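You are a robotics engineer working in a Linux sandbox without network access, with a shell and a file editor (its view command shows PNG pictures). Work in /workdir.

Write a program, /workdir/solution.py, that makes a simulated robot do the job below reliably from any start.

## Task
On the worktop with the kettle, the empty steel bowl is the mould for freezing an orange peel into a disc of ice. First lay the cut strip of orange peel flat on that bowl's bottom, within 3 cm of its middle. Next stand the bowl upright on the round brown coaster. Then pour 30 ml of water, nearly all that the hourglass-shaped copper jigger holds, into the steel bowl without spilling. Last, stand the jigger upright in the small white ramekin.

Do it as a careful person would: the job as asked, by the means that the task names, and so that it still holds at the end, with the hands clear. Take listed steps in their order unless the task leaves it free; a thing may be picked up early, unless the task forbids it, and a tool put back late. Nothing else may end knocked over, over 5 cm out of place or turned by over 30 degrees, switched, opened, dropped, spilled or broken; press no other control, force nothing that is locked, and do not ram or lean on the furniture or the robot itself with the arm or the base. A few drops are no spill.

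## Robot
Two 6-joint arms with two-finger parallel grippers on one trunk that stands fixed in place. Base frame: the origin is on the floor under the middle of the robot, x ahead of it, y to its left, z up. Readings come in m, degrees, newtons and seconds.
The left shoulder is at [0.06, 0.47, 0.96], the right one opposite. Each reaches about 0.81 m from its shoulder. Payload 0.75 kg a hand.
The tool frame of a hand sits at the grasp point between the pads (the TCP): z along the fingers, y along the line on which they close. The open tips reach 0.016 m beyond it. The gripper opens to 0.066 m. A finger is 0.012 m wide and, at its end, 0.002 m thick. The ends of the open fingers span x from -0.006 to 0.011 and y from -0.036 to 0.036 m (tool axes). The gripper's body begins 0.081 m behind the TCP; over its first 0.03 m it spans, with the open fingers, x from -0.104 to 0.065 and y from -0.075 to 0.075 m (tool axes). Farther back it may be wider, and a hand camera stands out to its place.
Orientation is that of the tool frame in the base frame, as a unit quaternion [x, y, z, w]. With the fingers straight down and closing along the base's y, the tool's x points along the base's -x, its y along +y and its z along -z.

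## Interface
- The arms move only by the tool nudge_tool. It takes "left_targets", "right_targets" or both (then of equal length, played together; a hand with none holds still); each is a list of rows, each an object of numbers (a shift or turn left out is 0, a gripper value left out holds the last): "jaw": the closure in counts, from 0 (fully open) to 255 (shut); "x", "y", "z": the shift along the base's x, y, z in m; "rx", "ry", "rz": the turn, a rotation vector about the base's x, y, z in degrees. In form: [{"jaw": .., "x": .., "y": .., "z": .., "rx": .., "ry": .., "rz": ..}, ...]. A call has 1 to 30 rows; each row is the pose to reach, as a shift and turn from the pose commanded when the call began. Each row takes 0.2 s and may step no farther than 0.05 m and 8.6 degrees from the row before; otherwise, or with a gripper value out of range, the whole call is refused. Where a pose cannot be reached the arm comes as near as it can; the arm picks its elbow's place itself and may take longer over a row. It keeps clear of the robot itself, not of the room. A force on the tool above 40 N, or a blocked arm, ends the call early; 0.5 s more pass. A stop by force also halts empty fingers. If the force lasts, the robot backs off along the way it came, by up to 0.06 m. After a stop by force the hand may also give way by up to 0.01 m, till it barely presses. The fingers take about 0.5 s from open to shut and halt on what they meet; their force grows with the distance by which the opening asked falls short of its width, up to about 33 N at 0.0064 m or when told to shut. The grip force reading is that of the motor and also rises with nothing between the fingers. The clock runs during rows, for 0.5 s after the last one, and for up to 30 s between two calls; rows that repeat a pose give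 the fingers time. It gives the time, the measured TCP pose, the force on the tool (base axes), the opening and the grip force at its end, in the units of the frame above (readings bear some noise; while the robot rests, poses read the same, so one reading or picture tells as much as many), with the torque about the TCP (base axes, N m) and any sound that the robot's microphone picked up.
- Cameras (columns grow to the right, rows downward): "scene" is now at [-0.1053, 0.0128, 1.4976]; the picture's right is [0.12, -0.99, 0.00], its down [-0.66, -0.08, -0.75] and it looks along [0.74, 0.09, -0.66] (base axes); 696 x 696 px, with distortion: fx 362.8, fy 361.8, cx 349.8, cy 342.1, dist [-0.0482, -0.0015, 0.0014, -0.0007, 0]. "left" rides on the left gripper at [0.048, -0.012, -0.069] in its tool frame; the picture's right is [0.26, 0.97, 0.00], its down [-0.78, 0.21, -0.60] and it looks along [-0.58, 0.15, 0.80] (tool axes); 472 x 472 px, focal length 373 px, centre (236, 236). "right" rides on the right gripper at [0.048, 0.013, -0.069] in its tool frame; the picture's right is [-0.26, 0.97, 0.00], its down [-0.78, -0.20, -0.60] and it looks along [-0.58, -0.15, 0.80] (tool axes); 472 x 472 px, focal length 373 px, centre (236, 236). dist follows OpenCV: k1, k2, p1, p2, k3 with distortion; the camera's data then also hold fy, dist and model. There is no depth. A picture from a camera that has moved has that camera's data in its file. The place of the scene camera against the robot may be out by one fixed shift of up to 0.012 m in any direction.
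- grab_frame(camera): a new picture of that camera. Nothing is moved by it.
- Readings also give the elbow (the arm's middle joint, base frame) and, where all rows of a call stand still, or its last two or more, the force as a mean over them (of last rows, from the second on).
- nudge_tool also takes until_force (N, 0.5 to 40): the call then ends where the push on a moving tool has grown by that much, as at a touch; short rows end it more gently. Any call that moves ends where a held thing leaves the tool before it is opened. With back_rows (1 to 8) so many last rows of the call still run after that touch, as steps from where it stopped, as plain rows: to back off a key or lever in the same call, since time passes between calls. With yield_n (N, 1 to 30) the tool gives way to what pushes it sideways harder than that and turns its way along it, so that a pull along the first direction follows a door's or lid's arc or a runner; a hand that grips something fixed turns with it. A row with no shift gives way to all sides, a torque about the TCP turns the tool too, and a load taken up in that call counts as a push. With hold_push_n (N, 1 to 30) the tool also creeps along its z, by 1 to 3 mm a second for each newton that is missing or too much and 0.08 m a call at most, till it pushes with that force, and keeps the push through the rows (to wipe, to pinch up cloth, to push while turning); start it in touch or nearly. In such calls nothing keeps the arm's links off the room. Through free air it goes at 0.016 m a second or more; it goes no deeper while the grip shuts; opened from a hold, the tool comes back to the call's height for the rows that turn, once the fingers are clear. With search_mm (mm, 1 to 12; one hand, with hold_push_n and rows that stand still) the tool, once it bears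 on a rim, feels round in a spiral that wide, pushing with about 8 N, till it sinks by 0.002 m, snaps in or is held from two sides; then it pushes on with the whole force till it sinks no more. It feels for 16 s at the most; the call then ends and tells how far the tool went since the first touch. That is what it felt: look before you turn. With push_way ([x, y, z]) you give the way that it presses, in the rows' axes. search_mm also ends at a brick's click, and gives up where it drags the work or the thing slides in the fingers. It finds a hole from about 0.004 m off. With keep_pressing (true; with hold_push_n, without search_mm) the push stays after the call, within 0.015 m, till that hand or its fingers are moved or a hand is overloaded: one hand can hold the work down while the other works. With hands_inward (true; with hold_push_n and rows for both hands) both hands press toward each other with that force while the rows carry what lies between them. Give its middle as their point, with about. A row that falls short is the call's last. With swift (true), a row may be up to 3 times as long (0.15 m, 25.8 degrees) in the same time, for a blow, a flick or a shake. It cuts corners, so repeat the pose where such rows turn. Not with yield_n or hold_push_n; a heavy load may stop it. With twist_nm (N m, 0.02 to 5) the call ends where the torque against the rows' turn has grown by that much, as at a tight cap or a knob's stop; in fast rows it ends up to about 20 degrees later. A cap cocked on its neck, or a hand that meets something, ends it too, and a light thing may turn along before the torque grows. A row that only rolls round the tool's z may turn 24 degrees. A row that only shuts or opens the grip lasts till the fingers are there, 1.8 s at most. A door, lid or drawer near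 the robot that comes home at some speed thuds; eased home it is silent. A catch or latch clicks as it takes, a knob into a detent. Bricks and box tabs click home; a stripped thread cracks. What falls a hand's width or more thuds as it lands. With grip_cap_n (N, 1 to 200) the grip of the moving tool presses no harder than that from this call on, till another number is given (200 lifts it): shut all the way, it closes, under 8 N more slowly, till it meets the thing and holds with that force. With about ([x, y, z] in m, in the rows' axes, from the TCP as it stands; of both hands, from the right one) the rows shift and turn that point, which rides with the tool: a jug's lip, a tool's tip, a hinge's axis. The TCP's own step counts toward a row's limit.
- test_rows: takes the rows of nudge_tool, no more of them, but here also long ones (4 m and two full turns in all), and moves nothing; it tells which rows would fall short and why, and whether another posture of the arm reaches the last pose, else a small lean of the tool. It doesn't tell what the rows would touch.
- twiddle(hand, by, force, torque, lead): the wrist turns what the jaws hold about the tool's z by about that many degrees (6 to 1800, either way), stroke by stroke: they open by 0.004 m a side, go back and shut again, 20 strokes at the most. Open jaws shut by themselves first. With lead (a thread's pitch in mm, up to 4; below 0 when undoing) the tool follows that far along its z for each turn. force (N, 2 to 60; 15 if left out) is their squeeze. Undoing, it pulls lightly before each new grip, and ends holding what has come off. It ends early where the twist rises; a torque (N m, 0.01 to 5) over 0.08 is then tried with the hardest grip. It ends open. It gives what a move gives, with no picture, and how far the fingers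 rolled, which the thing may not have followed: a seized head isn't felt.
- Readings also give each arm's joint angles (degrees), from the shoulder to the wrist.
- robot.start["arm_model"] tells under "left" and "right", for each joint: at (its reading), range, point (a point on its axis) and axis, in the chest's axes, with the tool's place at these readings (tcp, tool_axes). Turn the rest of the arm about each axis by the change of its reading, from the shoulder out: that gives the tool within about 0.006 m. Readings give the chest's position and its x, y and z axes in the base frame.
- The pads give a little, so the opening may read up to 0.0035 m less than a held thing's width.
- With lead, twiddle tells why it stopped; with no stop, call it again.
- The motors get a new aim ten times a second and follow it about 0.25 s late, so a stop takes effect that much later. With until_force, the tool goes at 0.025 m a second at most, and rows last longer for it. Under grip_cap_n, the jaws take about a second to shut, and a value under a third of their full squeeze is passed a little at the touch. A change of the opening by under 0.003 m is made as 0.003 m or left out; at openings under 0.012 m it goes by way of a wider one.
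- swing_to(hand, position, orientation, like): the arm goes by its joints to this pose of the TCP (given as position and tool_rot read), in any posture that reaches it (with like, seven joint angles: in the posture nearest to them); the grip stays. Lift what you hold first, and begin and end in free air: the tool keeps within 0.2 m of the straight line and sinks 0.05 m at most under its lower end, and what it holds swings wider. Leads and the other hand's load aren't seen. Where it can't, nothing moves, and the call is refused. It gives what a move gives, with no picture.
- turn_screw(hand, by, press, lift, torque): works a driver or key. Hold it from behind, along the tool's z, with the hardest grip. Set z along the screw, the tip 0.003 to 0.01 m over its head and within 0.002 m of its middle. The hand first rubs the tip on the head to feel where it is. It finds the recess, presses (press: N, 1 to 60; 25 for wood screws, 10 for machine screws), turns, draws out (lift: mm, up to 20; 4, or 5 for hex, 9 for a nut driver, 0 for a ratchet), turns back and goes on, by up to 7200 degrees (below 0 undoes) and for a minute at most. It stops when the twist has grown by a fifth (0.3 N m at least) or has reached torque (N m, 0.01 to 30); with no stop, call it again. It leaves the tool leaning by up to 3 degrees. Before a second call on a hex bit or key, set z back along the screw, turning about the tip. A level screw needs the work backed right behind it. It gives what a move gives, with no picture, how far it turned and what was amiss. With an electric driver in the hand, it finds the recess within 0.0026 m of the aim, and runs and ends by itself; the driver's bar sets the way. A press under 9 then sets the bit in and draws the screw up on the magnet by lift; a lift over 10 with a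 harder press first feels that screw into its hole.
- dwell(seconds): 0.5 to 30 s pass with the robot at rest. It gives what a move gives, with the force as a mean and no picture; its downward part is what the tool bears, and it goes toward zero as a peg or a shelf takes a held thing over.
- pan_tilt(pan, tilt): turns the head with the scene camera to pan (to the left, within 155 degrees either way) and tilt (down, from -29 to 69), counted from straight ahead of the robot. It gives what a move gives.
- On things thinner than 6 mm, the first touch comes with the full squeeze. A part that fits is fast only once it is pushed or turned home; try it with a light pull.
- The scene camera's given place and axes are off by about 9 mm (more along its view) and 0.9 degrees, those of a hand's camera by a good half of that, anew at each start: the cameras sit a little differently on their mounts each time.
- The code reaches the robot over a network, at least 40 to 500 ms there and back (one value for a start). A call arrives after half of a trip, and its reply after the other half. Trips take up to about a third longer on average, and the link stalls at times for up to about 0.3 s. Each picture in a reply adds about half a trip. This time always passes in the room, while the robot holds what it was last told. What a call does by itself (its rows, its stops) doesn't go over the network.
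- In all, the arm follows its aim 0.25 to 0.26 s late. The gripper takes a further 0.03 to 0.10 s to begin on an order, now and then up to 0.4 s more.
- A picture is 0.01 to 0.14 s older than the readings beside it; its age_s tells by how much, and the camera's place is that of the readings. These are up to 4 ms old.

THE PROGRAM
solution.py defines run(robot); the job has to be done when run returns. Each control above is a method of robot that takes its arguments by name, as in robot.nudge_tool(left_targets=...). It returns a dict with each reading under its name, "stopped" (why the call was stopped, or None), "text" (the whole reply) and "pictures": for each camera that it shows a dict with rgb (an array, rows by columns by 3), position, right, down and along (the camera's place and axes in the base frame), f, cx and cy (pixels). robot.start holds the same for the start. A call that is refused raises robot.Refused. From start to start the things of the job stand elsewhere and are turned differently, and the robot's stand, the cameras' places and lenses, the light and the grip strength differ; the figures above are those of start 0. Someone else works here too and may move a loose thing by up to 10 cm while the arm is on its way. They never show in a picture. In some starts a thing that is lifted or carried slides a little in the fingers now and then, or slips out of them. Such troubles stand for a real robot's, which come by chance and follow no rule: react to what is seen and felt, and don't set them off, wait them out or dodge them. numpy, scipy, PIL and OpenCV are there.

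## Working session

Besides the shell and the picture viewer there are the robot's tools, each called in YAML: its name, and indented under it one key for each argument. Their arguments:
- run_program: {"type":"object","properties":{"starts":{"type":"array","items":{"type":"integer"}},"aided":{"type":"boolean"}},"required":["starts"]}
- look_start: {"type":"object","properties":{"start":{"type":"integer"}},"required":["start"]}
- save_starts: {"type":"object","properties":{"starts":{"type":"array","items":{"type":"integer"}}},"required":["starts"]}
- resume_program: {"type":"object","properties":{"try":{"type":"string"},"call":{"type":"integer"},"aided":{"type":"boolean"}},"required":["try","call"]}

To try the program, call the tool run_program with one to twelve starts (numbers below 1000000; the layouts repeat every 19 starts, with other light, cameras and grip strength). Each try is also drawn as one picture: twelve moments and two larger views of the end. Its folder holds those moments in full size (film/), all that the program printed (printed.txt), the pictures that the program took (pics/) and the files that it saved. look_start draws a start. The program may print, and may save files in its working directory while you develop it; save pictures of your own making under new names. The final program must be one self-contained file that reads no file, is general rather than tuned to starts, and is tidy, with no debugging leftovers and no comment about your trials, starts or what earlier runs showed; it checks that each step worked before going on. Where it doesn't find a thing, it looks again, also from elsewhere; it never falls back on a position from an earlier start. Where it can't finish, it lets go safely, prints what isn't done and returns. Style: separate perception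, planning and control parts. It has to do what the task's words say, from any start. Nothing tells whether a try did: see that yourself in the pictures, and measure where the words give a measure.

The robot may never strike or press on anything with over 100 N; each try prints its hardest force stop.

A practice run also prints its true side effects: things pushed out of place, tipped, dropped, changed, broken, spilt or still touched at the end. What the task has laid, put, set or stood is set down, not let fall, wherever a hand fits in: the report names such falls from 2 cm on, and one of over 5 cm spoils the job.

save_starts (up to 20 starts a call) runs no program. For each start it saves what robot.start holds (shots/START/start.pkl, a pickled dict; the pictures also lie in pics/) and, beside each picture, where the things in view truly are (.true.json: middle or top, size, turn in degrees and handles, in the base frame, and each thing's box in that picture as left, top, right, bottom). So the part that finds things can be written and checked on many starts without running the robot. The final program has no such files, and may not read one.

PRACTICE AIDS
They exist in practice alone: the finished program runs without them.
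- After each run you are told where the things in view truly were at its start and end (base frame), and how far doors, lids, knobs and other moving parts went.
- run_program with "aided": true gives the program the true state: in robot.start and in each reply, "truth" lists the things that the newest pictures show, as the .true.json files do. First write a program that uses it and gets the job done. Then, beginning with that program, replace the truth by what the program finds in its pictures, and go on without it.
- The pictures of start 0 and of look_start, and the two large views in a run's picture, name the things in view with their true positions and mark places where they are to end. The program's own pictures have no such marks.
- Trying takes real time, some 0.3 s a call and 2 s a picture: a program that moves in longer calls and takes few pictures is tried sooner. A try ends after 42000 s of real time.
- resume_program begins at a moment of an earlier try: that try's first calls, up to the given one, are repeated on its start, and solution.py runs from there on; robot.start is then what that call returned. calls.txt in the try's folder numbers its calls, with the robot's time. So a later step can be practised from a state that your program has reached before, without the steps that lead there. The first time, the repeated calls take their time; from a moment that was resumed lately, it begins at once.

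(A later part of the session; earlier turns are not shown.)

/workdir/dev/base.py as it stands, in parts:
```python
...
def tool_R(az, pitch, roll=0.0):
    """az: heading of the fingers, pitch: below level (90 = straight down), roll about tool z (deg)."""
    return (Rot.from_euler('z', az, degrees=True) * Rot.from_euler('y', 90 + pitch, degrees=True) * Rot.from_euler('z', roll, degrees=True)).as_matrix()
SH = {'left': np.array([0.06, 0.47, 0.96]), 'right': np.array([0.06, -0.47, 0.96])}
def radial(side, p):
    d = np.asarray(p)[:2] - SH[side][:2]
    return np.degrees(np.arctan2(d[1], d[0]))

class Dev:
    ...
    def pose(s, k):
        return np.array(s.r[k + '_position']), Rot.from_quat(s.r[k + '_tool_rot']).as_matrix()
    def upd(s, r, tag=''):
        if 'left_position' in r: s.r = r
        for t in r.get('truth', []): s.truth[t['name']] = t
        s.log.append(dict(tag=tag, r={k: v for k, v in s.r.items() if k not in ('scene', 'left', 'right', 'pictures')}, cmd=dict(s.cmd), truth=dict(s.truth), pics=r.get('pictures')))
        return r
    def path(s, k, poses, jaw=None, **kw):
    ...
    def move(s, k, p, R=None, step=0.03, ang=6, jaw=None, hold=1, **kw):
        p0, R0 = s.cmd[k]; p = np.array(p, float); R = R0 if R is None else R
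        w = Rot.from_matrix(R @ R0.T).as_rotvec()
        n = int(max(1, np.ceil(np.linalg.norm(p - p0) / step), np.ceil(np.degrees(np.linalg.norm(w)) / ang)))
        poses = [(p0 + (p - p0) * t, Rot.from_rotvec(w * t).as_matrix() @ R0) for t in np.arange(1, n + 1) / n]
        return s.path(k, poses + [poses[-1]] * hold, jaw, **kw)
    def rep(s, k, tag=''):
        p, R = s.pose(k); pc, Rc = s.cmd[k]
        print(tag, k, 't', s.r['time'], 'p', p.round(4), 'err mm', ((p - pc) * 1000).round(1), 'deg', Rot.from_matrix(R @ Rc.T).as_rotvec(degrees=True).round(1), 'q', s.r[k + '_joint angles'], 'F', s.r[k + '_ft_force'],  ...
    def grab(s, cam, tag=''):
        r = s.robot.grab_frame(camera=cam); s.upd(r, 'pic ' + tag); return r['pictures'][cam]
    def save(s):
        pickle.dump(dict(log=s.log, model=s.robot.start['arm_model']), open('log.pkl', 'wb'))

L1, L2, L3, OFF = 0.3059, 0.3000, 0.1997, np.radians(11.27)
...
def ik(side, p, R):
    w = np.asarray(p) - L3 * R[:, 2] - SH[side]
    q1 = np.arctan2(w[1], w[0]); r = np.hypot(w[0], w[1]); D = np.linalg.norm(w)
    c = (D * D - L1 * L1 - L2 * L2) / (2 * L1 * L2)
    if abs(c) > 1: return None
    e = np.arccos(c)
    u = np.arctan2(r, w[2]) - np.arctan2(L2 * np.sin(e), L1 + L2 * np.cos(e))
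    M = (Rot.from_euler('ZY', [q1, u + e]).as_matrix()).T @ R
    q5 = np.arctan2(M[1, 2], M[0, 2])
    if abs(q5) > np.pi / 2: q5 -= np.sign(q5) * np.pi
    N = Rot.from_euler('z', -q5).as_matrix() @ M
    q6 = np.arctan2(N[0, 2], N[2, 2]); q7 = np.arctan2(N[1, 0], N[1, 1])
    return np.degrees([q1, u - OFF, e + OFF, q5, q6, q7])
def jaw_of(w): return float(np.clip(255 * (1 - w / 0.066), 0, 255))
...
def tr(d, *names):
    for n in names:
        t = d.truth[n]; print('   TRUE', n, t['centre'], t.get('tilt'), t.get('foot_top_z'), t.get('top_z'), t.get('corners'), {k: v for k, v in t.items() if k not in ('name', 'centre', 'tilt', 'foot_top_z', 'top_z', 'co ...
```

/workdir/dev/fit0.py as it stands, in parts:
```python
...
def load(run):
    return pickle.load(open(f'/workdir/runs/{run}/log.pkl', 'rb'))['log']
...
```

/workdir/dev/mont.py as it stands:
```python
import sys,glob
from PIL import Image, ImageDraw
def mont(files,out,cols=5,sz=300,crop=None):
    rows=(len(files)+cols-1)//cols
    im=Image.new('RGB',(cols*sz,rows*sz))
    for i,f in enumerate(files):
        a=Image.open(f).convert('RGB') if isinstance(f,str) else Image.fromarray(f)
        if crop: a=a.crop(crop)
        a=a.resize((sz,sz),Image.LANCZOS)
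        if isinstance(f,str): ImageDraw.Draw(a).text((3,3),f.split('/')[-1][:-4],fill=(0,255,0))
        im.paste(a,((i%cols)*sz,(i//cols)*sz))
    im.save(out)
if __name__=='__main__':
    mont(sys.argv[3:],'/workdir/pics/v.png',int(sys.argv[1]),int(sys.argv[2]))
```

View /workdir/pics/v.png

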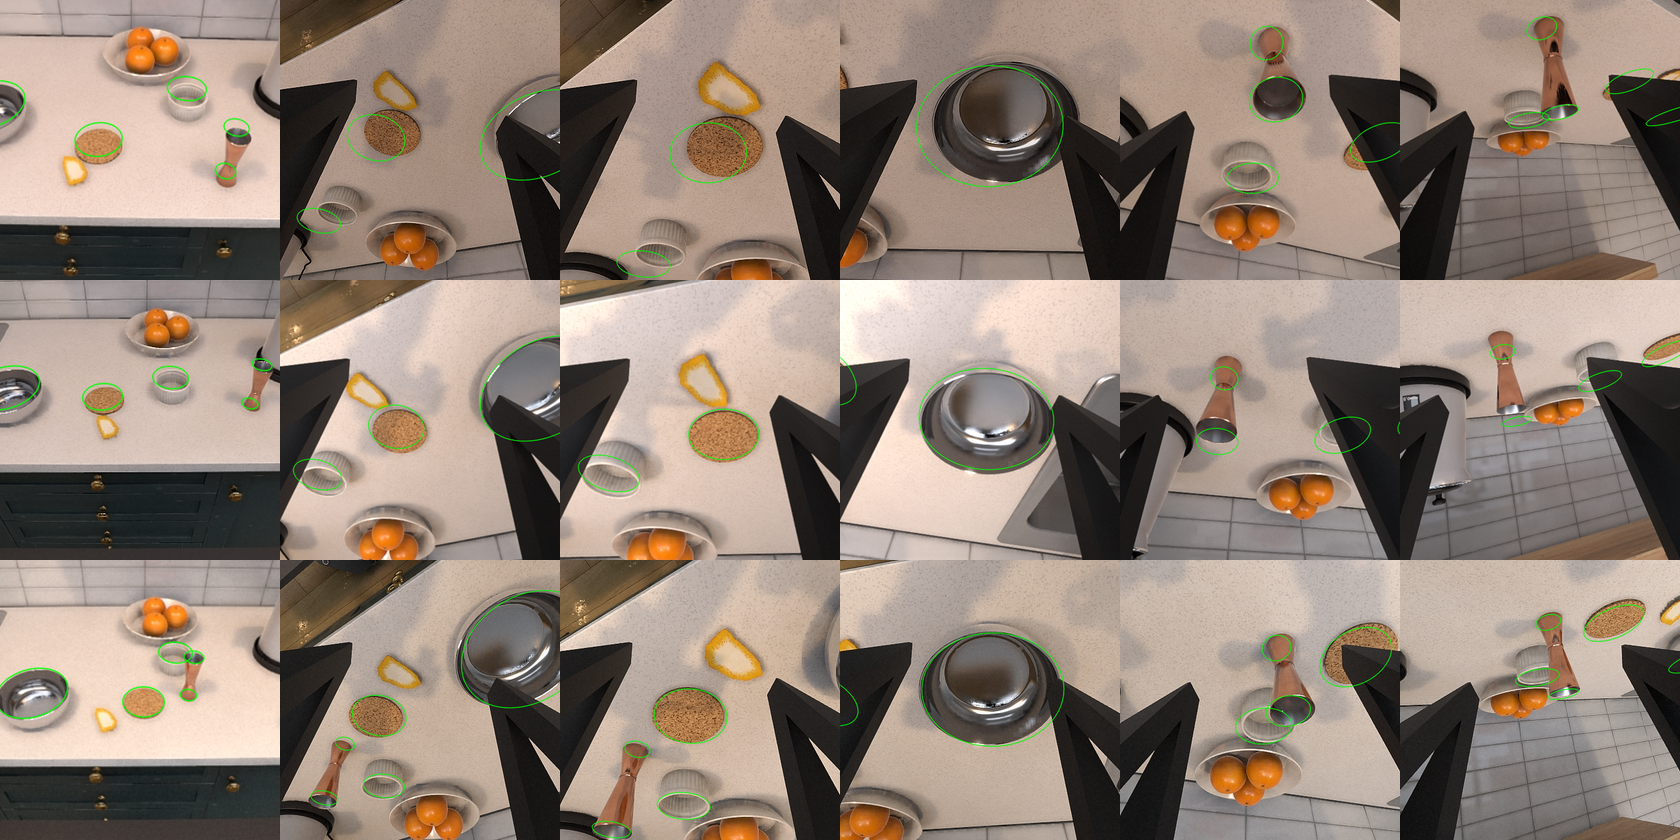

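```bash
cd /workdir/dev && cat >> base.py <<'E'
def creep(d, k, p, R, parts=(0.5, 0.85, 1.0), step=0.012):
    p0 = d.pose(k)[0]; p = np.array(p, float)
    for i, t in enumerate(parts):
        w = p0 + (p - p0) * t
        pm, Rm = d.pose(k); pc, Rc = d.cmd[k]
        if i == 0: d.move(k, w, R, step=step, hold=0)
        else: d.move(k, pc + (w - pm), R @ Rm.T @ Rc, step=step, hold=0)
def touch(d, k, zmin, step=0.003):
    lag0 = d.pose(k)[0][2] - d.cmd[k][0][2]
    while d.pose(k)[0][2] > zmin:
        d.move(k, d.cmd[k][0] - [0, 0, step], hold=0)
        lag = d.pose(k)[0][2] - d.cmd[k][0][2]
        print('   touch z %.4f lag %.1f F %s' % (d.pose(k)[0][2], lag * 1000, d.r[k + '_ft_force']))
        if lag - lag0 > 0.004: return d.pose(k)[0][2]
def jmove(d, k, p, R, **kw):
    q0, q1 = ik(k, *d.cmd[k]), ik(k, p, R)
    n = int(np.ceil(max(np.abs(q1 - q0).max() / 4, 1)))
    d.path(k, [fk(k, q0 + (q1 - q0) * t) for t in np.arange(1, n + 1) / n], **kw)
def fk(side, q):
    q = np.radians(q); A = Rot.from_euler('z', q[0])
    U = A * Rot.from_euler('y', q[1] + OFF); F = A * Rot.from_euler('y', q[1] + q[2]); T = F * Rot.from_euler('ZYZ', q[3:])
    return SH[side] + U.apply([0, 0, L1]) + F.apply([0, 0, L2]) + T.apply([0, 0, L3]), T.as_matrix()
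E
cat > e3.py <<'E'
def run(robot):
    d = Dev(robot); k = 'left'
    d.move('right', [0.28, -0.50, 1.17], tool_R(0, 90))
    d.upd(robot.pan_tilt(pan=10, tilt=45))
    C = lambda n: np.array(d.truth[n]['centre'])
    pe = C('orange peel'); R = tool_R(20, 90)
    p = np.array([pe[0], pe[1], 0.99])
    d.move(k, p + [0, 0, 0.1], R); d.move(k, p, R, jaw=jaw_of(0.058)); d.grab(k)
    p[:2] = C('orange peel')[:2]; p[2] = 0.938
    creep(d, k, p, R); z = touch(d, k, 0.915) or 0.926
    d.move(k, np.r_[p[:2], z + 0.025]); p[2] = z + 0.001; creep(d, k, p, R); d.rep(k)
    d.move(k, d.cmd[k][0], jaw=255, hold=2, grip_cap_n=6); d.rep(k); d.grab(k); tr(d, 'orange peel')
    d.move(k, d.cmd[k][0] + [0, 0, 0.10], step=0.015); d.rep(k); d.grab(k); d.grab('scene'); tr(d, 'orange peel')
    b = C('steel cube bowl')
    p = np.array([b[0], b[1], 1.01]); d.move(k, p, R); d.rep(k); d.grab(k)
    p[2] = z + 0.008; creep(d, k, p, R); tr(d, 'orange peel')
    d.move(k, d.cmd[k][0], jaw=jaw_of(0.055), hold=3); d.rep(k)
    d.move(k, d.cmd[k][0] + [0, 0, 0.1], step=0.015); d.grab(k); tr(d, 'orange peel', 'steel cube bowl')
    b = C('steel cube bowl'); c = C('coaster'); az = radial(k, c); u = np.array([np.cos(np.radians(az)), np.sin(np.radians(az)), 0])
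    R = tool_R(az + 90, 90)
    p = b - 0.078 * u; p[2] = 1.02
    d.move(k, p, R, jaw=jaw_of(0.04), grip_cap_n=200); d.grab(k)
    p[2] = 0.958; creep(d, k, p, R); d.grab(k)
    d.move(k, d.cmd[k][0], jaw=255, hold=4); d.rep(k); d.grab(k); tr(d, 'steel cube bowl')
    d.move(k, d.cmd[k][0] + [0, 0, 0.045], step=0.01); d.rep(k); d.grab(k); d.grab('scene'); tr(d, 'steel cube bowl')
    d.move(k, d.cmd[k][0] + np.r_[(c - b)[:2], 0], step=0.02); d.rep(k); d.grab(k); tr(d, 'steel cube bowl')
    p = p + np.r_[(c - b)[:2], 0.012]; creep(d, k, p, R); tr(d, 'steel cube bowl')
    touch(d, k, 0.958); tr(d, 'steel cube bowl')
    d.move(k, d.cmd[k][0], jaw=jaw_of(0.03), hold=3); d.rep(k)
    d.move(k, d.cmd[k][0] + [0, 0, 0.1], step=0.015); d.grab(k); tr(d, 'orange peel', 'steel cube bowl', 'coaster')
    jmove(d, 'left', [0.27, 0.50, 1.17], tool_R(0, 90)); d.grab('scene')
    k = 'right'; J = 'tall copper jigger'
    j = C(J); az = radial(k, j); P = 28; R = tool_R(az, P); h = 0.050
    p = np.array([j[0], j[1], 0.91 + h]); pre = p - 0.07 * R[:, 2]
    jmove(d, k, pre + [0, 0, 0.08], R); d.rep(k); d.move(k, pre, R); d.rep(k); d.grab(k)
    creep(d, k, p, R); d.rep(k); d.grab(k); d.grab('scene')
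    d.move(k, d.cmd[k][0], jaw=jaw_of(0.04), hold=1); d.move(k, d.cmd[k][0], jaw=255, hold=3); d.rep(k); d.grab(k); tr(d, J)
    d.move(k, d.cmd[k][0] + [0, 0, 0.10], step=0.01); d.rep(k); d.grab(k); tr(d, J)
    ut = R.T @ [0, 0, 1]; b = C('steel cube bowl')
    def pour_pose(roll):
        az = radial(k, b)
        for it in range(4):
            Rp = tool_R(az, P + (15 - P) * min(1, abs(roll) / 100), roll); u = Rp @ ut
            side = tool_R(az, 0)[:, 1] * np.sign(-roll if roll else 1)
            dn = np.array([0, 0, -1.]) + u * u[2] if abs(roll) > 1 else side; dn /= np.linalg.norm(dn)
            lip = np.r_[b[:2], np.interp(abs(roll), [0, 45, 90], [1.115, 1.085, 1.03])] - 0.02 * side
            p = lip - u * (0.121 - h) - 0.022 * dn
            az = radial(k, p)
        return p, Rp
    S = 1
    p, Rp = pour_pose(S * 5); d.move(k, p, Rp, step=0.015, ang=3); d.rep(k); tr(d, J, 'steel cube bowl')
    for a in range(5, 125, 20):
        d.path(k, [pour_pose(S * x) for x in np.arange(a + 2.5, a + 21, 2.5)]); d.rep(k); d.grab('scene'); tr(d, J, 'steel cube bowl')
    d.grab(k); d.upd(robot.dwell(seconds=1.5))
    d.path(k, [pour_pose(S * x) for x in np.arange(120, 4, -5)]); d.rep(k); tr(d, J, 'steel cube bowl')
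    r = C('ramekin'); R = tool_R(radial(k, r), P)
    p = np.array([r[0], r[1], 1.045]); d.move(k, p, R, step=0.02); d.grab(k); d.grab('scene'); tr(d, J, 'ramekin')
    p[2] = 0.91 + h + 0.02; creep(d, k, p, R); d.grab(k); touch(d, k, 0.955); tr(d, J, 'ramekin')
    d.move(k, d.cmd[k][0], jaw=jaw_of(0.05), hold=3); d.rep(k); d.grab(k)
    d.move(k, d.cmd[k][0] - 0.08 * R[:, 2] + [0, 0, 0.02], step=0.01); d.grab(k); d.grab('scene'); tr(d, J, 'ramekin', 'steel cube bowl')
    d.save()
E
cat base.py e3.py > ../solution.py
```

```text
(no output)
```

run_program:
  starts: [12]
  aided: true

```text
start 12: the program ran to its end; ended at 136 s after 103 calls; force stops 0; side effects: none; picture: runs/005_start12/film.png
truly, at the start (base frame, m): orange peel middle [0.38, 0.13, 0.914]; steel cube bowl middle [0.509, 0.331, 0.938], turned 123.0 degrees; coaster middle [0.45, 0.088, 0.913], turned 53.0 degrees; tall copper jigger middle [0.367, -0.17, 0.971], turned -31.0 degrees; ramekin middle [0.573, -0.107, 0.933], turned 0.0 degrees; kettle switch middle [0.549, -0.453, 0.948], turned to 0.0 degrees (shut 0.0, open 14.0); kettle lid middle [0.623, -0.371, 1.125], turned to -0.0 degrees (shut 0.0, open 82.0); kettle middle [0.632, -0.398, 1.024], turned -70.0 degrees; kettle base middle [0.621, -0.368, 0.921], turned -70.0 degrees
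truly, at the end (base frame, m): orange peel middle [0.38, 0.13, 0.914]; steel cube bowl middle [0.446, 0.082, 0.944], turned 122.0 degrees; tall copper jigger middle [0.554, -0.108, 0.979], turned -39.0 degrees; ramekin middle [0.555, -0.107, 0.933], turned 9.0 degrees; orange middle [0.711, 0.003, 0.953]; orange middle [0.756, -0.061, 0.953]; kettle base middle [0.621, -0.368, 0.921], turned -70.0 degrees; kettle middle [0.632, -0.398, 1.024], turned -70.0 degrees; kettle lid middle [0.623, -0.371, 1.125], turned to -0.0 degrees (shut 0.0, open 82.0); white fruit bowl middle [0.757, -0.015, 0.934], turned -90.0 degrees; orange middle [0.804, 0.001, 0.953]; top sink run drawer middle [0.524, 0.155, 0.787], slid to 0.0 (shut 0.0, open 0.475)
truly, parts that move: kettle switch turns from 0 (shut) to 14 (open) degrees: 0 at the start, 0 to 0 on the way, 0 at the end; kettle lid turns from 0 (shut) to 82 (open) degrees: -0 at the start, -0 to -0 on the way, -0 at the end; top sink run drawer slides from 0 (shut) to 475 (open) mm: 0 at the start, 0 to 0 on the way, 0 at the end; second sink run drawer slides from 0 (shut) to 475 (open) mm: 0 at the start, 0 to 0 on the way, 0 at the end
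ght t 100.9 p [0.3816 0.1441 1.0697] err mm [ 0.6 -1.9 26.3] deg [-1.   0.1 -0.7] q [62.6, 32.0, 0.0, 66.4, -4.3, 12.2, 68.9] F [-1.7, -2.3, 3.4] w 0.0215 33.1
   TRUE tall copper jigger [0.38, 0.135, 1.073] 52 [1.017, 1.128] None None {}
   TRUE steel cube bowl [0.446, 0.082, 0.944] 0 [0.916, 0.971] None None {}
 right t 103.5 p [0.3836 0.15   1.0674] err mm [-0.6 -0.7 24.7] deg [-1.1  0.5 -0.8] q [62.7, 33.1, 0.0, 66.4, -6.3, 8.8, 91.5] F [-0.9, -3.1, 3.9] w 0.0215 33.1
   TRUE tall copper jigger [0.382, 0.14, 1.068] 71 [1.024, 1.112] None None {}
   TRUE steel cube bowl [0.446, 0.082, 0.944] 0 [0.916, 0.971] None None {}
 right t 106.5 p [0.3933 0.1501 1.0803] err mm [-0.1 -0.2 21.4] deg [-1.3  0.7 -0.7] q [62.0, 33.5, 0.0, 64.2, -6.0, 8.8, 111.2] F [-10.3, -22.1, -5.3] w 0.0215 32.8
   TRUE tall copper jigger [0.391, 0.14, 1.077] 88 [1.048, 1.107] None None {}
   TRUE steel cube bowl [0.446, 0.082, 0.944] 0 [0.916, 0.971] None None {}
 right t 109.1 p [0.4071 0.1463 1.0975] err mm [-0.1  0.6 20.9] deg [-1.8  0.7 -0.4] q [60.8, 33.9, 0.0, 59.9, -2.8, 13.1, 127.6] F [-12.4, -24.1, -7.1] w 0.0213 32.8
   TRUE tall copper jigger [0.404, 0.136, 1.093] 103 [1.049, 1.136] None None {}
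   TRUE steel cube bowl [0.446, 0.082, 0.944] 0 [0.916, 0.971] None None {}
 right t 117.3 p [0.408  0.1132 1.0359] err mm [ 0.1  3.1 -6.7] deg [-2.7  1.9  0. ] q [59.2, 32.3, 0.0, 66.2, -0.1, 22.2, 5.3] F [0.3, 1.0, -8.9] w 0.0213 33.2
   TRUE tall copper jigger [0.402, 0.11, 1.044] 2 [0.983, 1.106] None None {}
   TRUE steel cube bowl [0.446, 0.082, 0.944] 0 [0.916, 0.971] None None {}
   TRUE tall copper jigger [0.568, -0.101, 1.059] 6 [0.996, 1.122] None None {}
   TRUE ramekin [0.573, -0.107, 0.933] 0 [0.91, 0.956] None None {}
   touch z 0.9774 lag 30.7 F [3.5, 2.5, 5.4]
   touch z 0.9751 lag 31.4 F [3.8, 2.6, 6.0]
   touch z 0.9715 lag 30.8 F [4.0, 1.9, 6.4]
   touch z 0.9715 lag 33.8 F [5.1, 2.5, 8.7]
   touch z 0.9714 lag 36.7 F [2.8, 1.1, 8.6]
   TRUE tall copper jigger [0.566, -0.105, 0.98] 5 [0.917, 1.043] None None {}
   TRUE ramekin [0.573, -0.107, 0.933] 0 [0.91, 0.956] None None {}
 right t 131.8 p [ 0.5755 -0.1084  0.9702] err mm [ 0.3 -1.6 35.5] deg [ 0.9 -0.3 -0.2] q [35.0, 26.5, 0.0, 91.6, 3.0, -1.1, -2.3] F [-5.9, -4.1, 3.8] w 0.0501 0.0
   TRUE tall copper jigger [0.554, -0.108, 0.979] 0 [0.918, 1.039] None None {}
   TRUE ramekin [0.555, -0.107, 0.933] 0 [0.91, 0.956] None None {}
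   TRUE steel cube bowl [0.446, 0.082, 0.944] 0 [0.916, 0.971] None None {}
```

```bash
cd /workdir; sed 's/ q \[[^]]*\]//; s/None//g; s/{}//' runs/005_start12/printed.txt | cut -c1-170 | head -48; python3 dev/mont.py 6 260 $(ls runs/005_start12/pics/*t.png | grep -v 000_)
```

```text
   touch z 0.9415 lag 4.6 F [2.7, -3.4, 5.6]
   touch z 0.9383 lag 4.4 F [2.7, -2.0, 6.1]
   touch z 0.9355 lag 4.6 F [2.8, -4.0, 5.9]
   touch z 0.9327 lag 4.8 F [2.8, -2.1, 6.2]
   touch z 0.9294 lag 4.5 F [1.7, 0.4, 5.8]
   touch z 0.9277 lag 5.8 F [5.2, -5.6, 14.3]
   touch z 0.9277 lag 8.8 F [1.8, -0.6, 16.6]
 left t 19.8 p [0.3813 0.128  0.9353] err mm [-5.5  2.  -0. ] deg [ 0.2 -0.5 -0.2] F [-13.7, 12.5, -3.9] w 0.058 0.1
 left t 24.5 p [0.3822 0.128  0.9354] err mm [-4.6  2.   0.1] deg [ 0.3 -0.5 -0.1] F [-7.0, 4.8, 1.1] w 0.0 0.0
   TRUE orange peel [0.38, 0.13, 0.914]   0.919 [[0.41, 0.13, 0.915], [0.405, 0.151, 0.918], [0.348, 0.135, 0.916], [0.366, 0.106, 0.917]] 
 left t 27.0 p [0.3865 0.1279 1.0155] err mm [ -0.3   1.9 -19.8] deg [1.8 1.  0. ] F [-0.7, 0.6, -9.4] w 0.0 0.1
   TRUE orange peel [0.38, 0.13, 0.914]   0.919 [[0.41, 0.13, 0.915], [0.405, 0.151, 0.918], [0.348, 0.135, 0.916], [0.366, 0.106, 0.917]] 
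 left t 30.3 p [0.5062 0.3338 1.0083] err mm [-2.8  2.8 -1.7] deg [-0.2 -0.   0. ] F [-19.6, 5.1, -6.6] w 0.0 0.1
   TRUE orange peel [0.38, 0.13, 0.914]   0.919 [[0.41, 0.13, 0.915], [0.405, 0.151, 0.918], [0.348, 0.135, 0.916], [0.366, 0.106, 0.917]] 
 left t 36.4 p [0.5095 0.3305 0.935 ] err mm [-2.8  2.2  3.3] deg [-0.1 -0.5  0.1] F [4.1, 0.2, 6.8] w 0.0553 0.1
   TRUE orange peel [0.38, 0.13, 0.914]   0.919 [[0.41, 0.13, 0.915], [0.405, 0.151, 0.918], [0.348, 0.135, 0.916], [0.366, 0.106, 0.917]] 
   TRUE steel cube bowl [0.509, 0.331, 0.938] 0 [0.91, 0.965]   
 left t 46.7 p [0.4538 0.3865 0.9581] err mm [-1.8  2.4  5.6] deg [-0.  -0.8  0.2] F [-2.5, 1.5, 3.3] w 0.0025 33.3
   TRUE steel cube bowl [0.51, 0.33, 0.938] 0 [0.91, 0.965]   
 left t 48.8 p [0.4526 0.3865 0.9857] err mm [ -3.    2.4 -11.8] deg [0.5 1.6 0.2] F [-4.0, 0.8, -10.8] w 0.0023 32.9
   TRUE steel cube bowl [0.506, 0.33, 0.959] 5 [0.922, 0.996]   
 left t 52.8 p [0.3927 0.1441 0.994 ] err mm [-3.9  3.  -3.5] deg [ 0.7 -0.1 -0.1] F [-14.1, 14.4, -8.5] w 0.0023 32.8
   TRUE steel cube bowl [0.443, 0.085, 0.967] 5 [0.93, 1.004]   
   TRUE steel cube bowl [0.445, 0.083, 0.947] 4 [0.912, 0.981]   
   touch z 0.9691 lag 2.3 F [2.7, -4.9, 7.0]
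   touch z 0.9678 lag 4.0 F [2.1, -3.6, 8.0]
   touch z 0.9659 lag 5.1 F [3.2, -4.1, 8.7]
   touch z 0.9643 lag 6.5 F [2.8, -4.0, 9.1]
   TRUE steel cube bowl [0.446, 0.082, 0.944] 0 [0.916, 0.972]   
 left t 62.0 p [0.3945 0.1424 0.964 ] err mm [-1.5  1.4  6.2] deg [ 0.4 -1.2 -0.2] F [2.7, -2.6, 1.2] w 0.0306 0.1
   TRUE orange peel [0.38, 0.13, 0.914]   0.919 [[0.41, 0.13, 0.915], [0.405, 0.151, 0.918], [0.348, 0.135, 0.916], [0.366, 0.106, 0.917]] 
   TRUE steel cube bowl [0.446, 0.082, 0.944] 0 [0.916, 0.971]   
   TRUE coaster [0.45, 0.088, 0.913] 0 [0.91, 0.916]   
 right t 76.2 p [ 0.3234 -0.2128  1.0667] err mm [ 0.6  0.4 -6.2] deg [-0.9  0.7 -0.3] F [8.2, 9.8, 4.0] w 0.066 0.0
 right t 77.3 p [ 0.3207 -0.2126  1.0286] err mm [-2.1  0.6 35.7] deg [-0.  -0.2  0.3] F [0.2, -0.6, 8.1] w 0.066 0.0
 right t 81.7 p [ 0.3667 -0.1701  0.9589] err mm [-1.8 -1.8 32.1] deg [-0.2 -0.1  0.4] F [-3.1, -4.3, 5.7] w 0.066 0.0
 right t 85.2 p [ 0.3671 -0.1701  0.9588] err mm [-1.4 -1.8 32. ] deg [0.  0.2 0.3] F [-3.5, -2.3, 3.8] w 0.0246 32.8
   TRUE tall copper jigger [0.363, -0.167, 0.971] 1 [0.91, 1.032]   
 right t 88.5 p [ 0.3657 -0.1696  1.0424] err mm [-2.8 -1.3 15.6] deg [-1.3  1.5  0.4] F [-0.1, 1.3, -11.4] w 0.0215 33.0
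   TRUE tall copper jigger [0.359, -0.17, 1.052] 5 [0.989, 1.115]   
 right t 93.5 p [0.4085 0.1071 1.0637] err mm [ 0.6 -3.  21.1] deg [-0.9  0.2 -0.3] F [-13.3, -21.4, -6.9] w 0.0215 32.9
   TRUE tall copper jigger [0.403, 0.104, 1.072] 2 [1.01, 1.133]   
   TRUE steel cube bowl [0.446, 0.082, 0.944] 0 [0.916, 0.971]   
 right t 95.8 p [0.3953 0.1225 1.0668] err mm [ 1.5 -1.8 25.6] deg [-0.7  0.4 -0.4] F [1.8, 3.2, 4.6] w 0.0215 32.4
   TRUE tall copper jigger [0.391, 0.118, 1.074] 17 [1.008, 1.139]   
   TRUE steel cube bowl [0.446, 0.082, 0.944] 0 [0.916, 0.971]   
 right t 98.3 p [0.385  0.1345 1.067 ] err mm [ 0.6 -2.2 21.2] deg [-1.4  0.2 -0.6] F [-6.6, -15.3, -1.7] w 0.0215 32.7
   TRUE tall copper jigger [0.382, 0.128, 1.072] 34 [1.009, 1.136]   
```

View /workdir/pics/v.png

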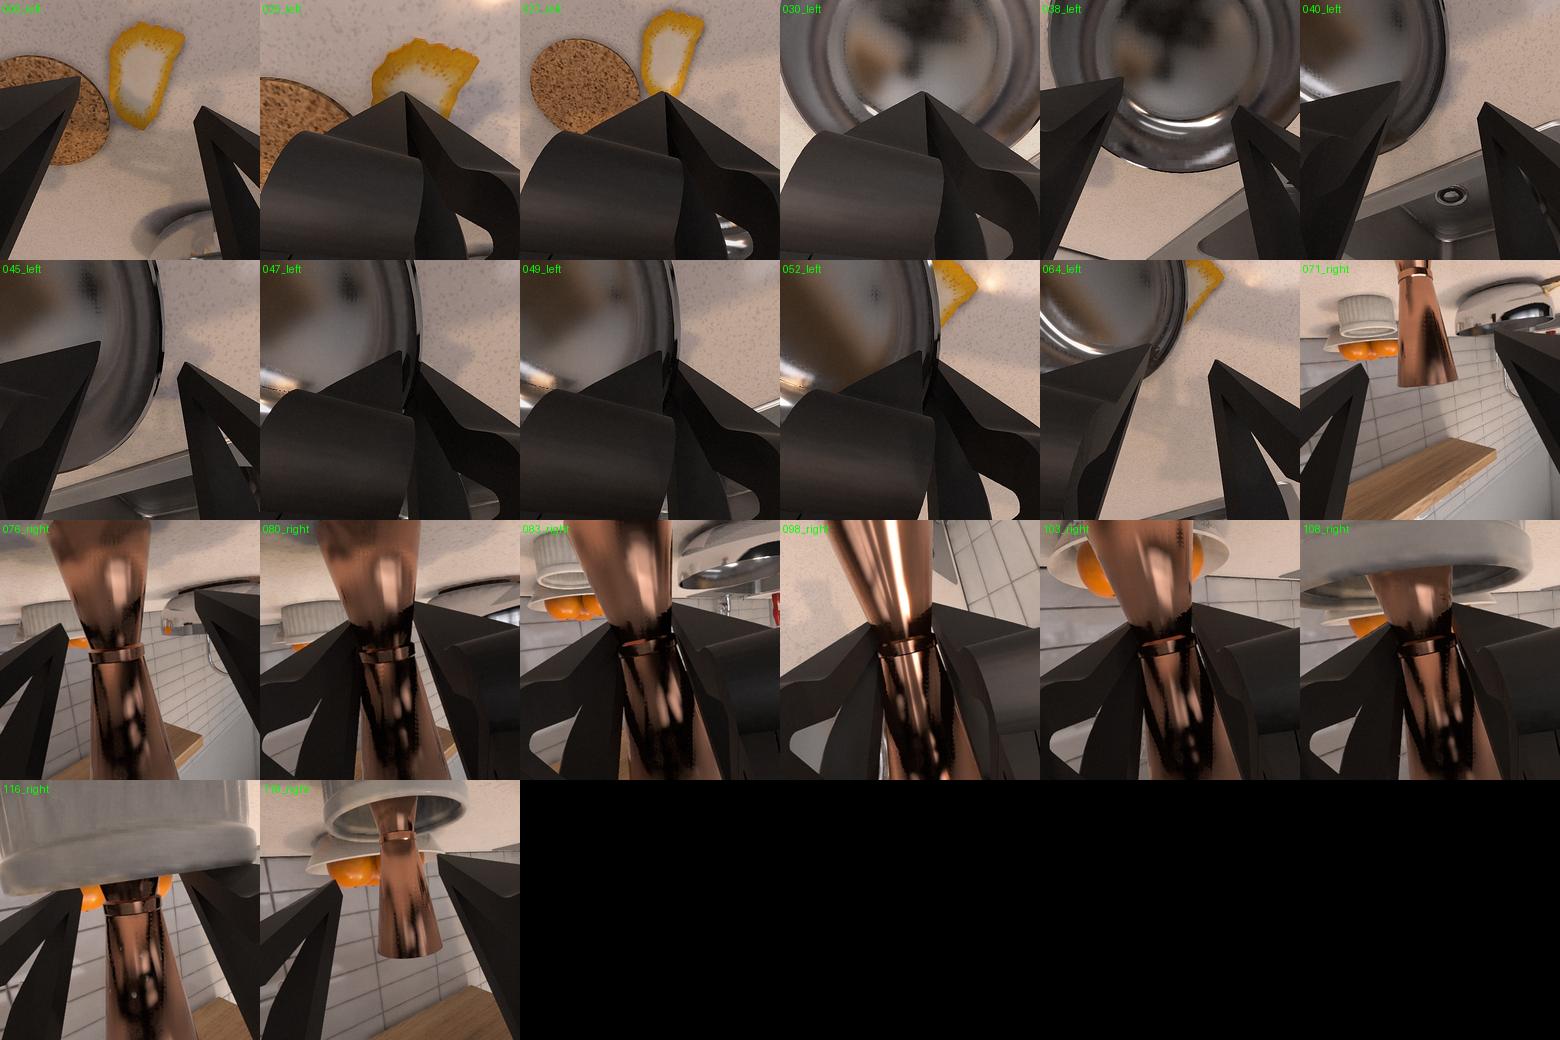

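```bash
cd /workdir; python3 -c "
import pickle,sys,glob
sys.path.insert(0,'dev')
from mont import mont
L=pickle.load(open('runs/005_start12/log.pkl','rb'))['log']
k0=set(L[0]['r'])
for l in L:
    if l['tag']=='move' and (set(l['r'])-k0-{'right joints allow a turn about the tool\'s z of','left joints allow a turn about the tool\'s z of'}): print(l['r']['time'],{k:l['r'][k] for k in set(l['r'])-k0})
    if 76<l['r']['time']<80: print(l['r']['time'],l['r']['right_joint angles'],l['cmd']['right'][0].round(4),l['r']['right_position'])
f=sorted(glob.glob('runs/005_start12/pics/*scene.png'))[-9:]
mont(f[:8],'pics/v.png',4,400,(280,210,480,410))
"
```

```text
24.5 {'right_mean force': [4.07, -0.23, 0.88], 'left_mean force': [-6.29, 6.18, 0.18], "left joints allow a turn about the tool's z of": [240.0, -100.0]}
36.4 {'right_mean force': [2.97, -0.06, 0.77], 'left_mean force': [3.84, -0.72, 6.11], "left joints allow a turn about the tool's z of": [210.0, -130.0]}
46.7 {'right_mean force': [2.25, -0.31, 0.58], 'left_mean force': [-2.36, 0.06, 3.41], "left joints allow a turn about the tool's z of": [230.0, -110.0]}
62.0 {'right_mean force': [1.37, 0.11, 0.53], 'left_mean force': [3.0, -2.38, 1.7], "left joints allow a turn about the tool's z of": [260.0, -80.0]}
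76.2 [44.6, -28.9, 0.0, 135.9, -2.0, 12.2, 2.0] [ 0.3228 -0.2132  1.0729] [0.3234, -0.2128, 1.0667]
77.3 {'right hand out of reach, approached as far as the arm can': "row 2 (row 2: the arm can't take that pose from this posture; short by 0.006 m and 0.0 degrees)"}
77.3 [44.7, -26.1, 0.0, 142.6, -4.1, 1.4, 3.9] [ 0.3228 -0.2132  0.9929] [0.3207, -0.2126, 1.0286]
77.3 [44.7, -26.1, 0.0, 142.6, -4.1, 1.4, 3.9] [ 0.3228 -0.2132  0.9929] [0.3207, -0.2126, 1.0286]
78.9 [44.6, -19.9, 0.0, 138.6, -4.9, 0.0, 4.6] [ 0.3438 -0.1913  0.9943] [0.3391, -0.1941, 1.0228]
83.5 {'left_mean force': [5.64, 0.19, 2.98], 'right_mean force': [-3.53, -4.35, 3.63]}
85.2 {'left_mean force': [5.39, 0.19, 2.41], 'right_mean force': [-3.81, -2.12, 4.03]}
131.8 {'left_mean force': [1.79, 0.23, 0.73], 'right_mean force': [-2.0, -1.83, 5.86]}
```

View /workdir/pics/v.png

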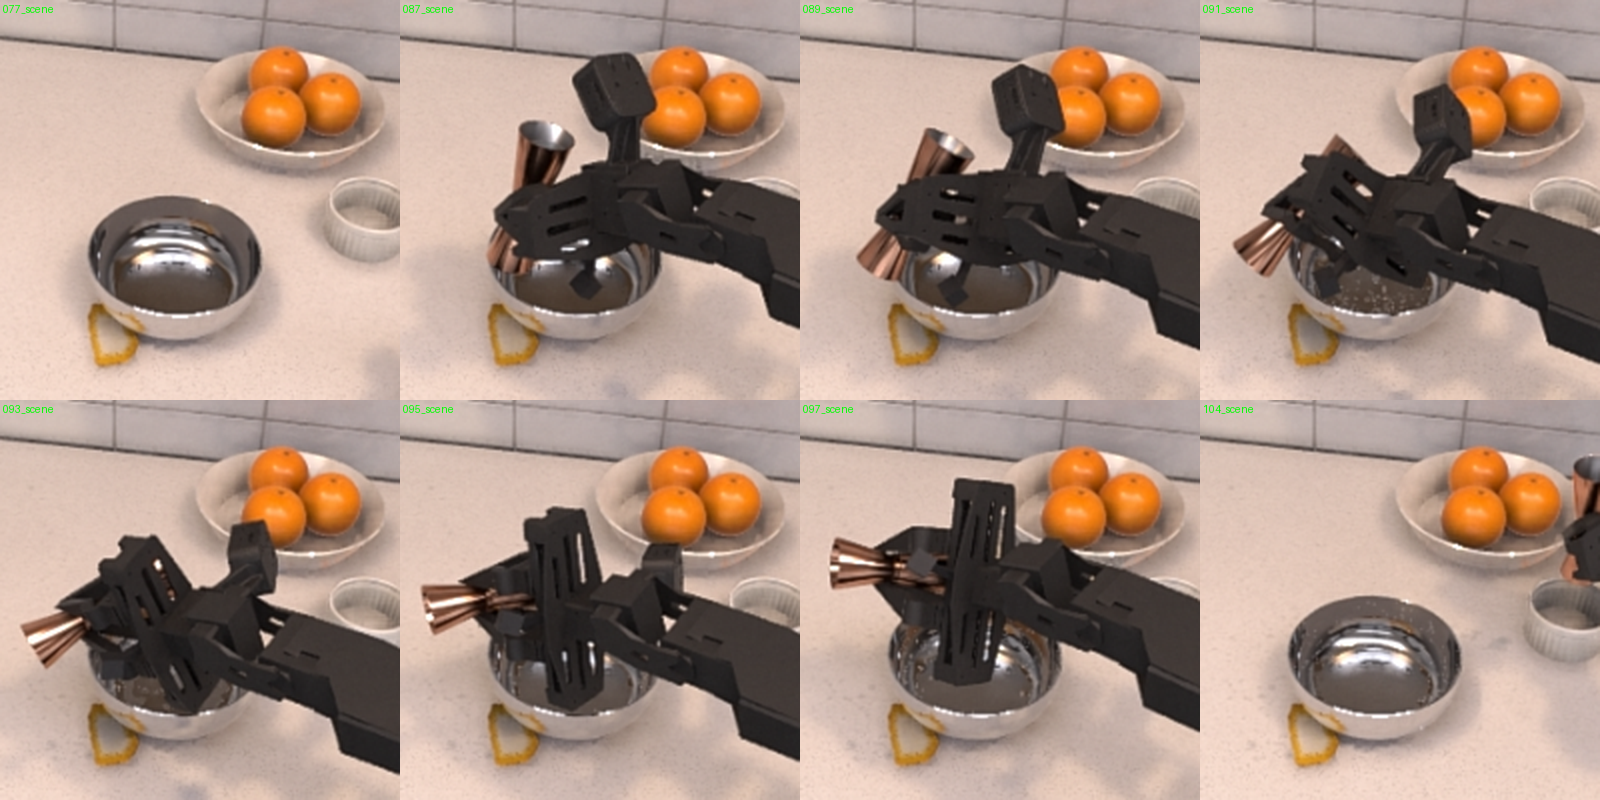

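```bash
cd /workdir/dev && python3 - <<'E'
s=open('base.py').read()
s=s.replace("    if abs(q5) > np.pi / 2: q5 -= np.sign(q5) * np.pi\n","")
s=s.replace("        if 'left_position' in r: s.r = r\n","        if 'left_position' in r: s.r = r\n        for kk in r:\n            if 'reach' in kk or 'sound' in kk or 'heard' in kk: print('!!', kk, r[kk])\n")
open('base.py','w').write(s)
E
cat > e4.py <<'E'
def run(robot):
    d = Dev(robot)
    d.move('left', [0.27, 0.50, 1.17], tool_R(0, 90))
    d.upd(robot.pan_tilt(pan=0, tilt=45))
    C = lambda n: np.array(d.truth[n]['centre'])
    k = 'right'; J = 'tall copper jigger'
    j = C(J); az = radial(k, j)
    for pitch, back, z in ((95, 0.02, 1.085), (85, 0.05, 1.09)):
        R = tool_R(az, pitch); p = np.r_[j[:2] - back * tool_R(az, 0)[:2, 2], z]
        jmove(d, k, p, R); d.grab(k); j = C(J)
    P = 28; R = tool_R(az - 22, P); h = 0.050
    p = np.array([j[0], j[1], 0.91 + h]); pre = p - 0.07 * R[:, 2]
    d.move(k, d.cmd[k][0] + [0, 0, 0.02] - 0.04 * tool_R(az, 0)[:, 2])
    jmove(d, k, pre + [0, 0, 0.07], R); d.move(k, pre, R); d.rep(k); d.grab(k)
    j = C(J); p = np.array([j[0], j[1], 0.91 + h])
    creep(d, k, p, R); d.rep(k)
    d.move(k, d.cmd[k][0], jaw=jaw_of(0.04), hold=1); d.move(k, d.cmd[k][0], jaw=255, hold=3); d.rep(k); tr(d, J)
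    d.move(k, d.cmd[k][0] + [0, 0, 0.11], step=0.01); d.rep(k); d.grab(k); tr(d, J)
    p, R = d.cmd[k]; ax = tool_R(az - 22, 0)[:, 2]
    s = -1 if ik(k, p, R)[5] > 0 else 1
    d.path(k, [(p, Rot.from_rotvec(ax * s * a, degrees=True).as_matrix() @ R) for a in np.arange(3, TILT + 1, 3)]); d.rep(k)
    d.upd(robot.dwell(seconds=2)); tr(d, J)
    d.save()
TILT = 105
E
cat base.py e4.py > ../solution.py
```

```text
(no output)
```

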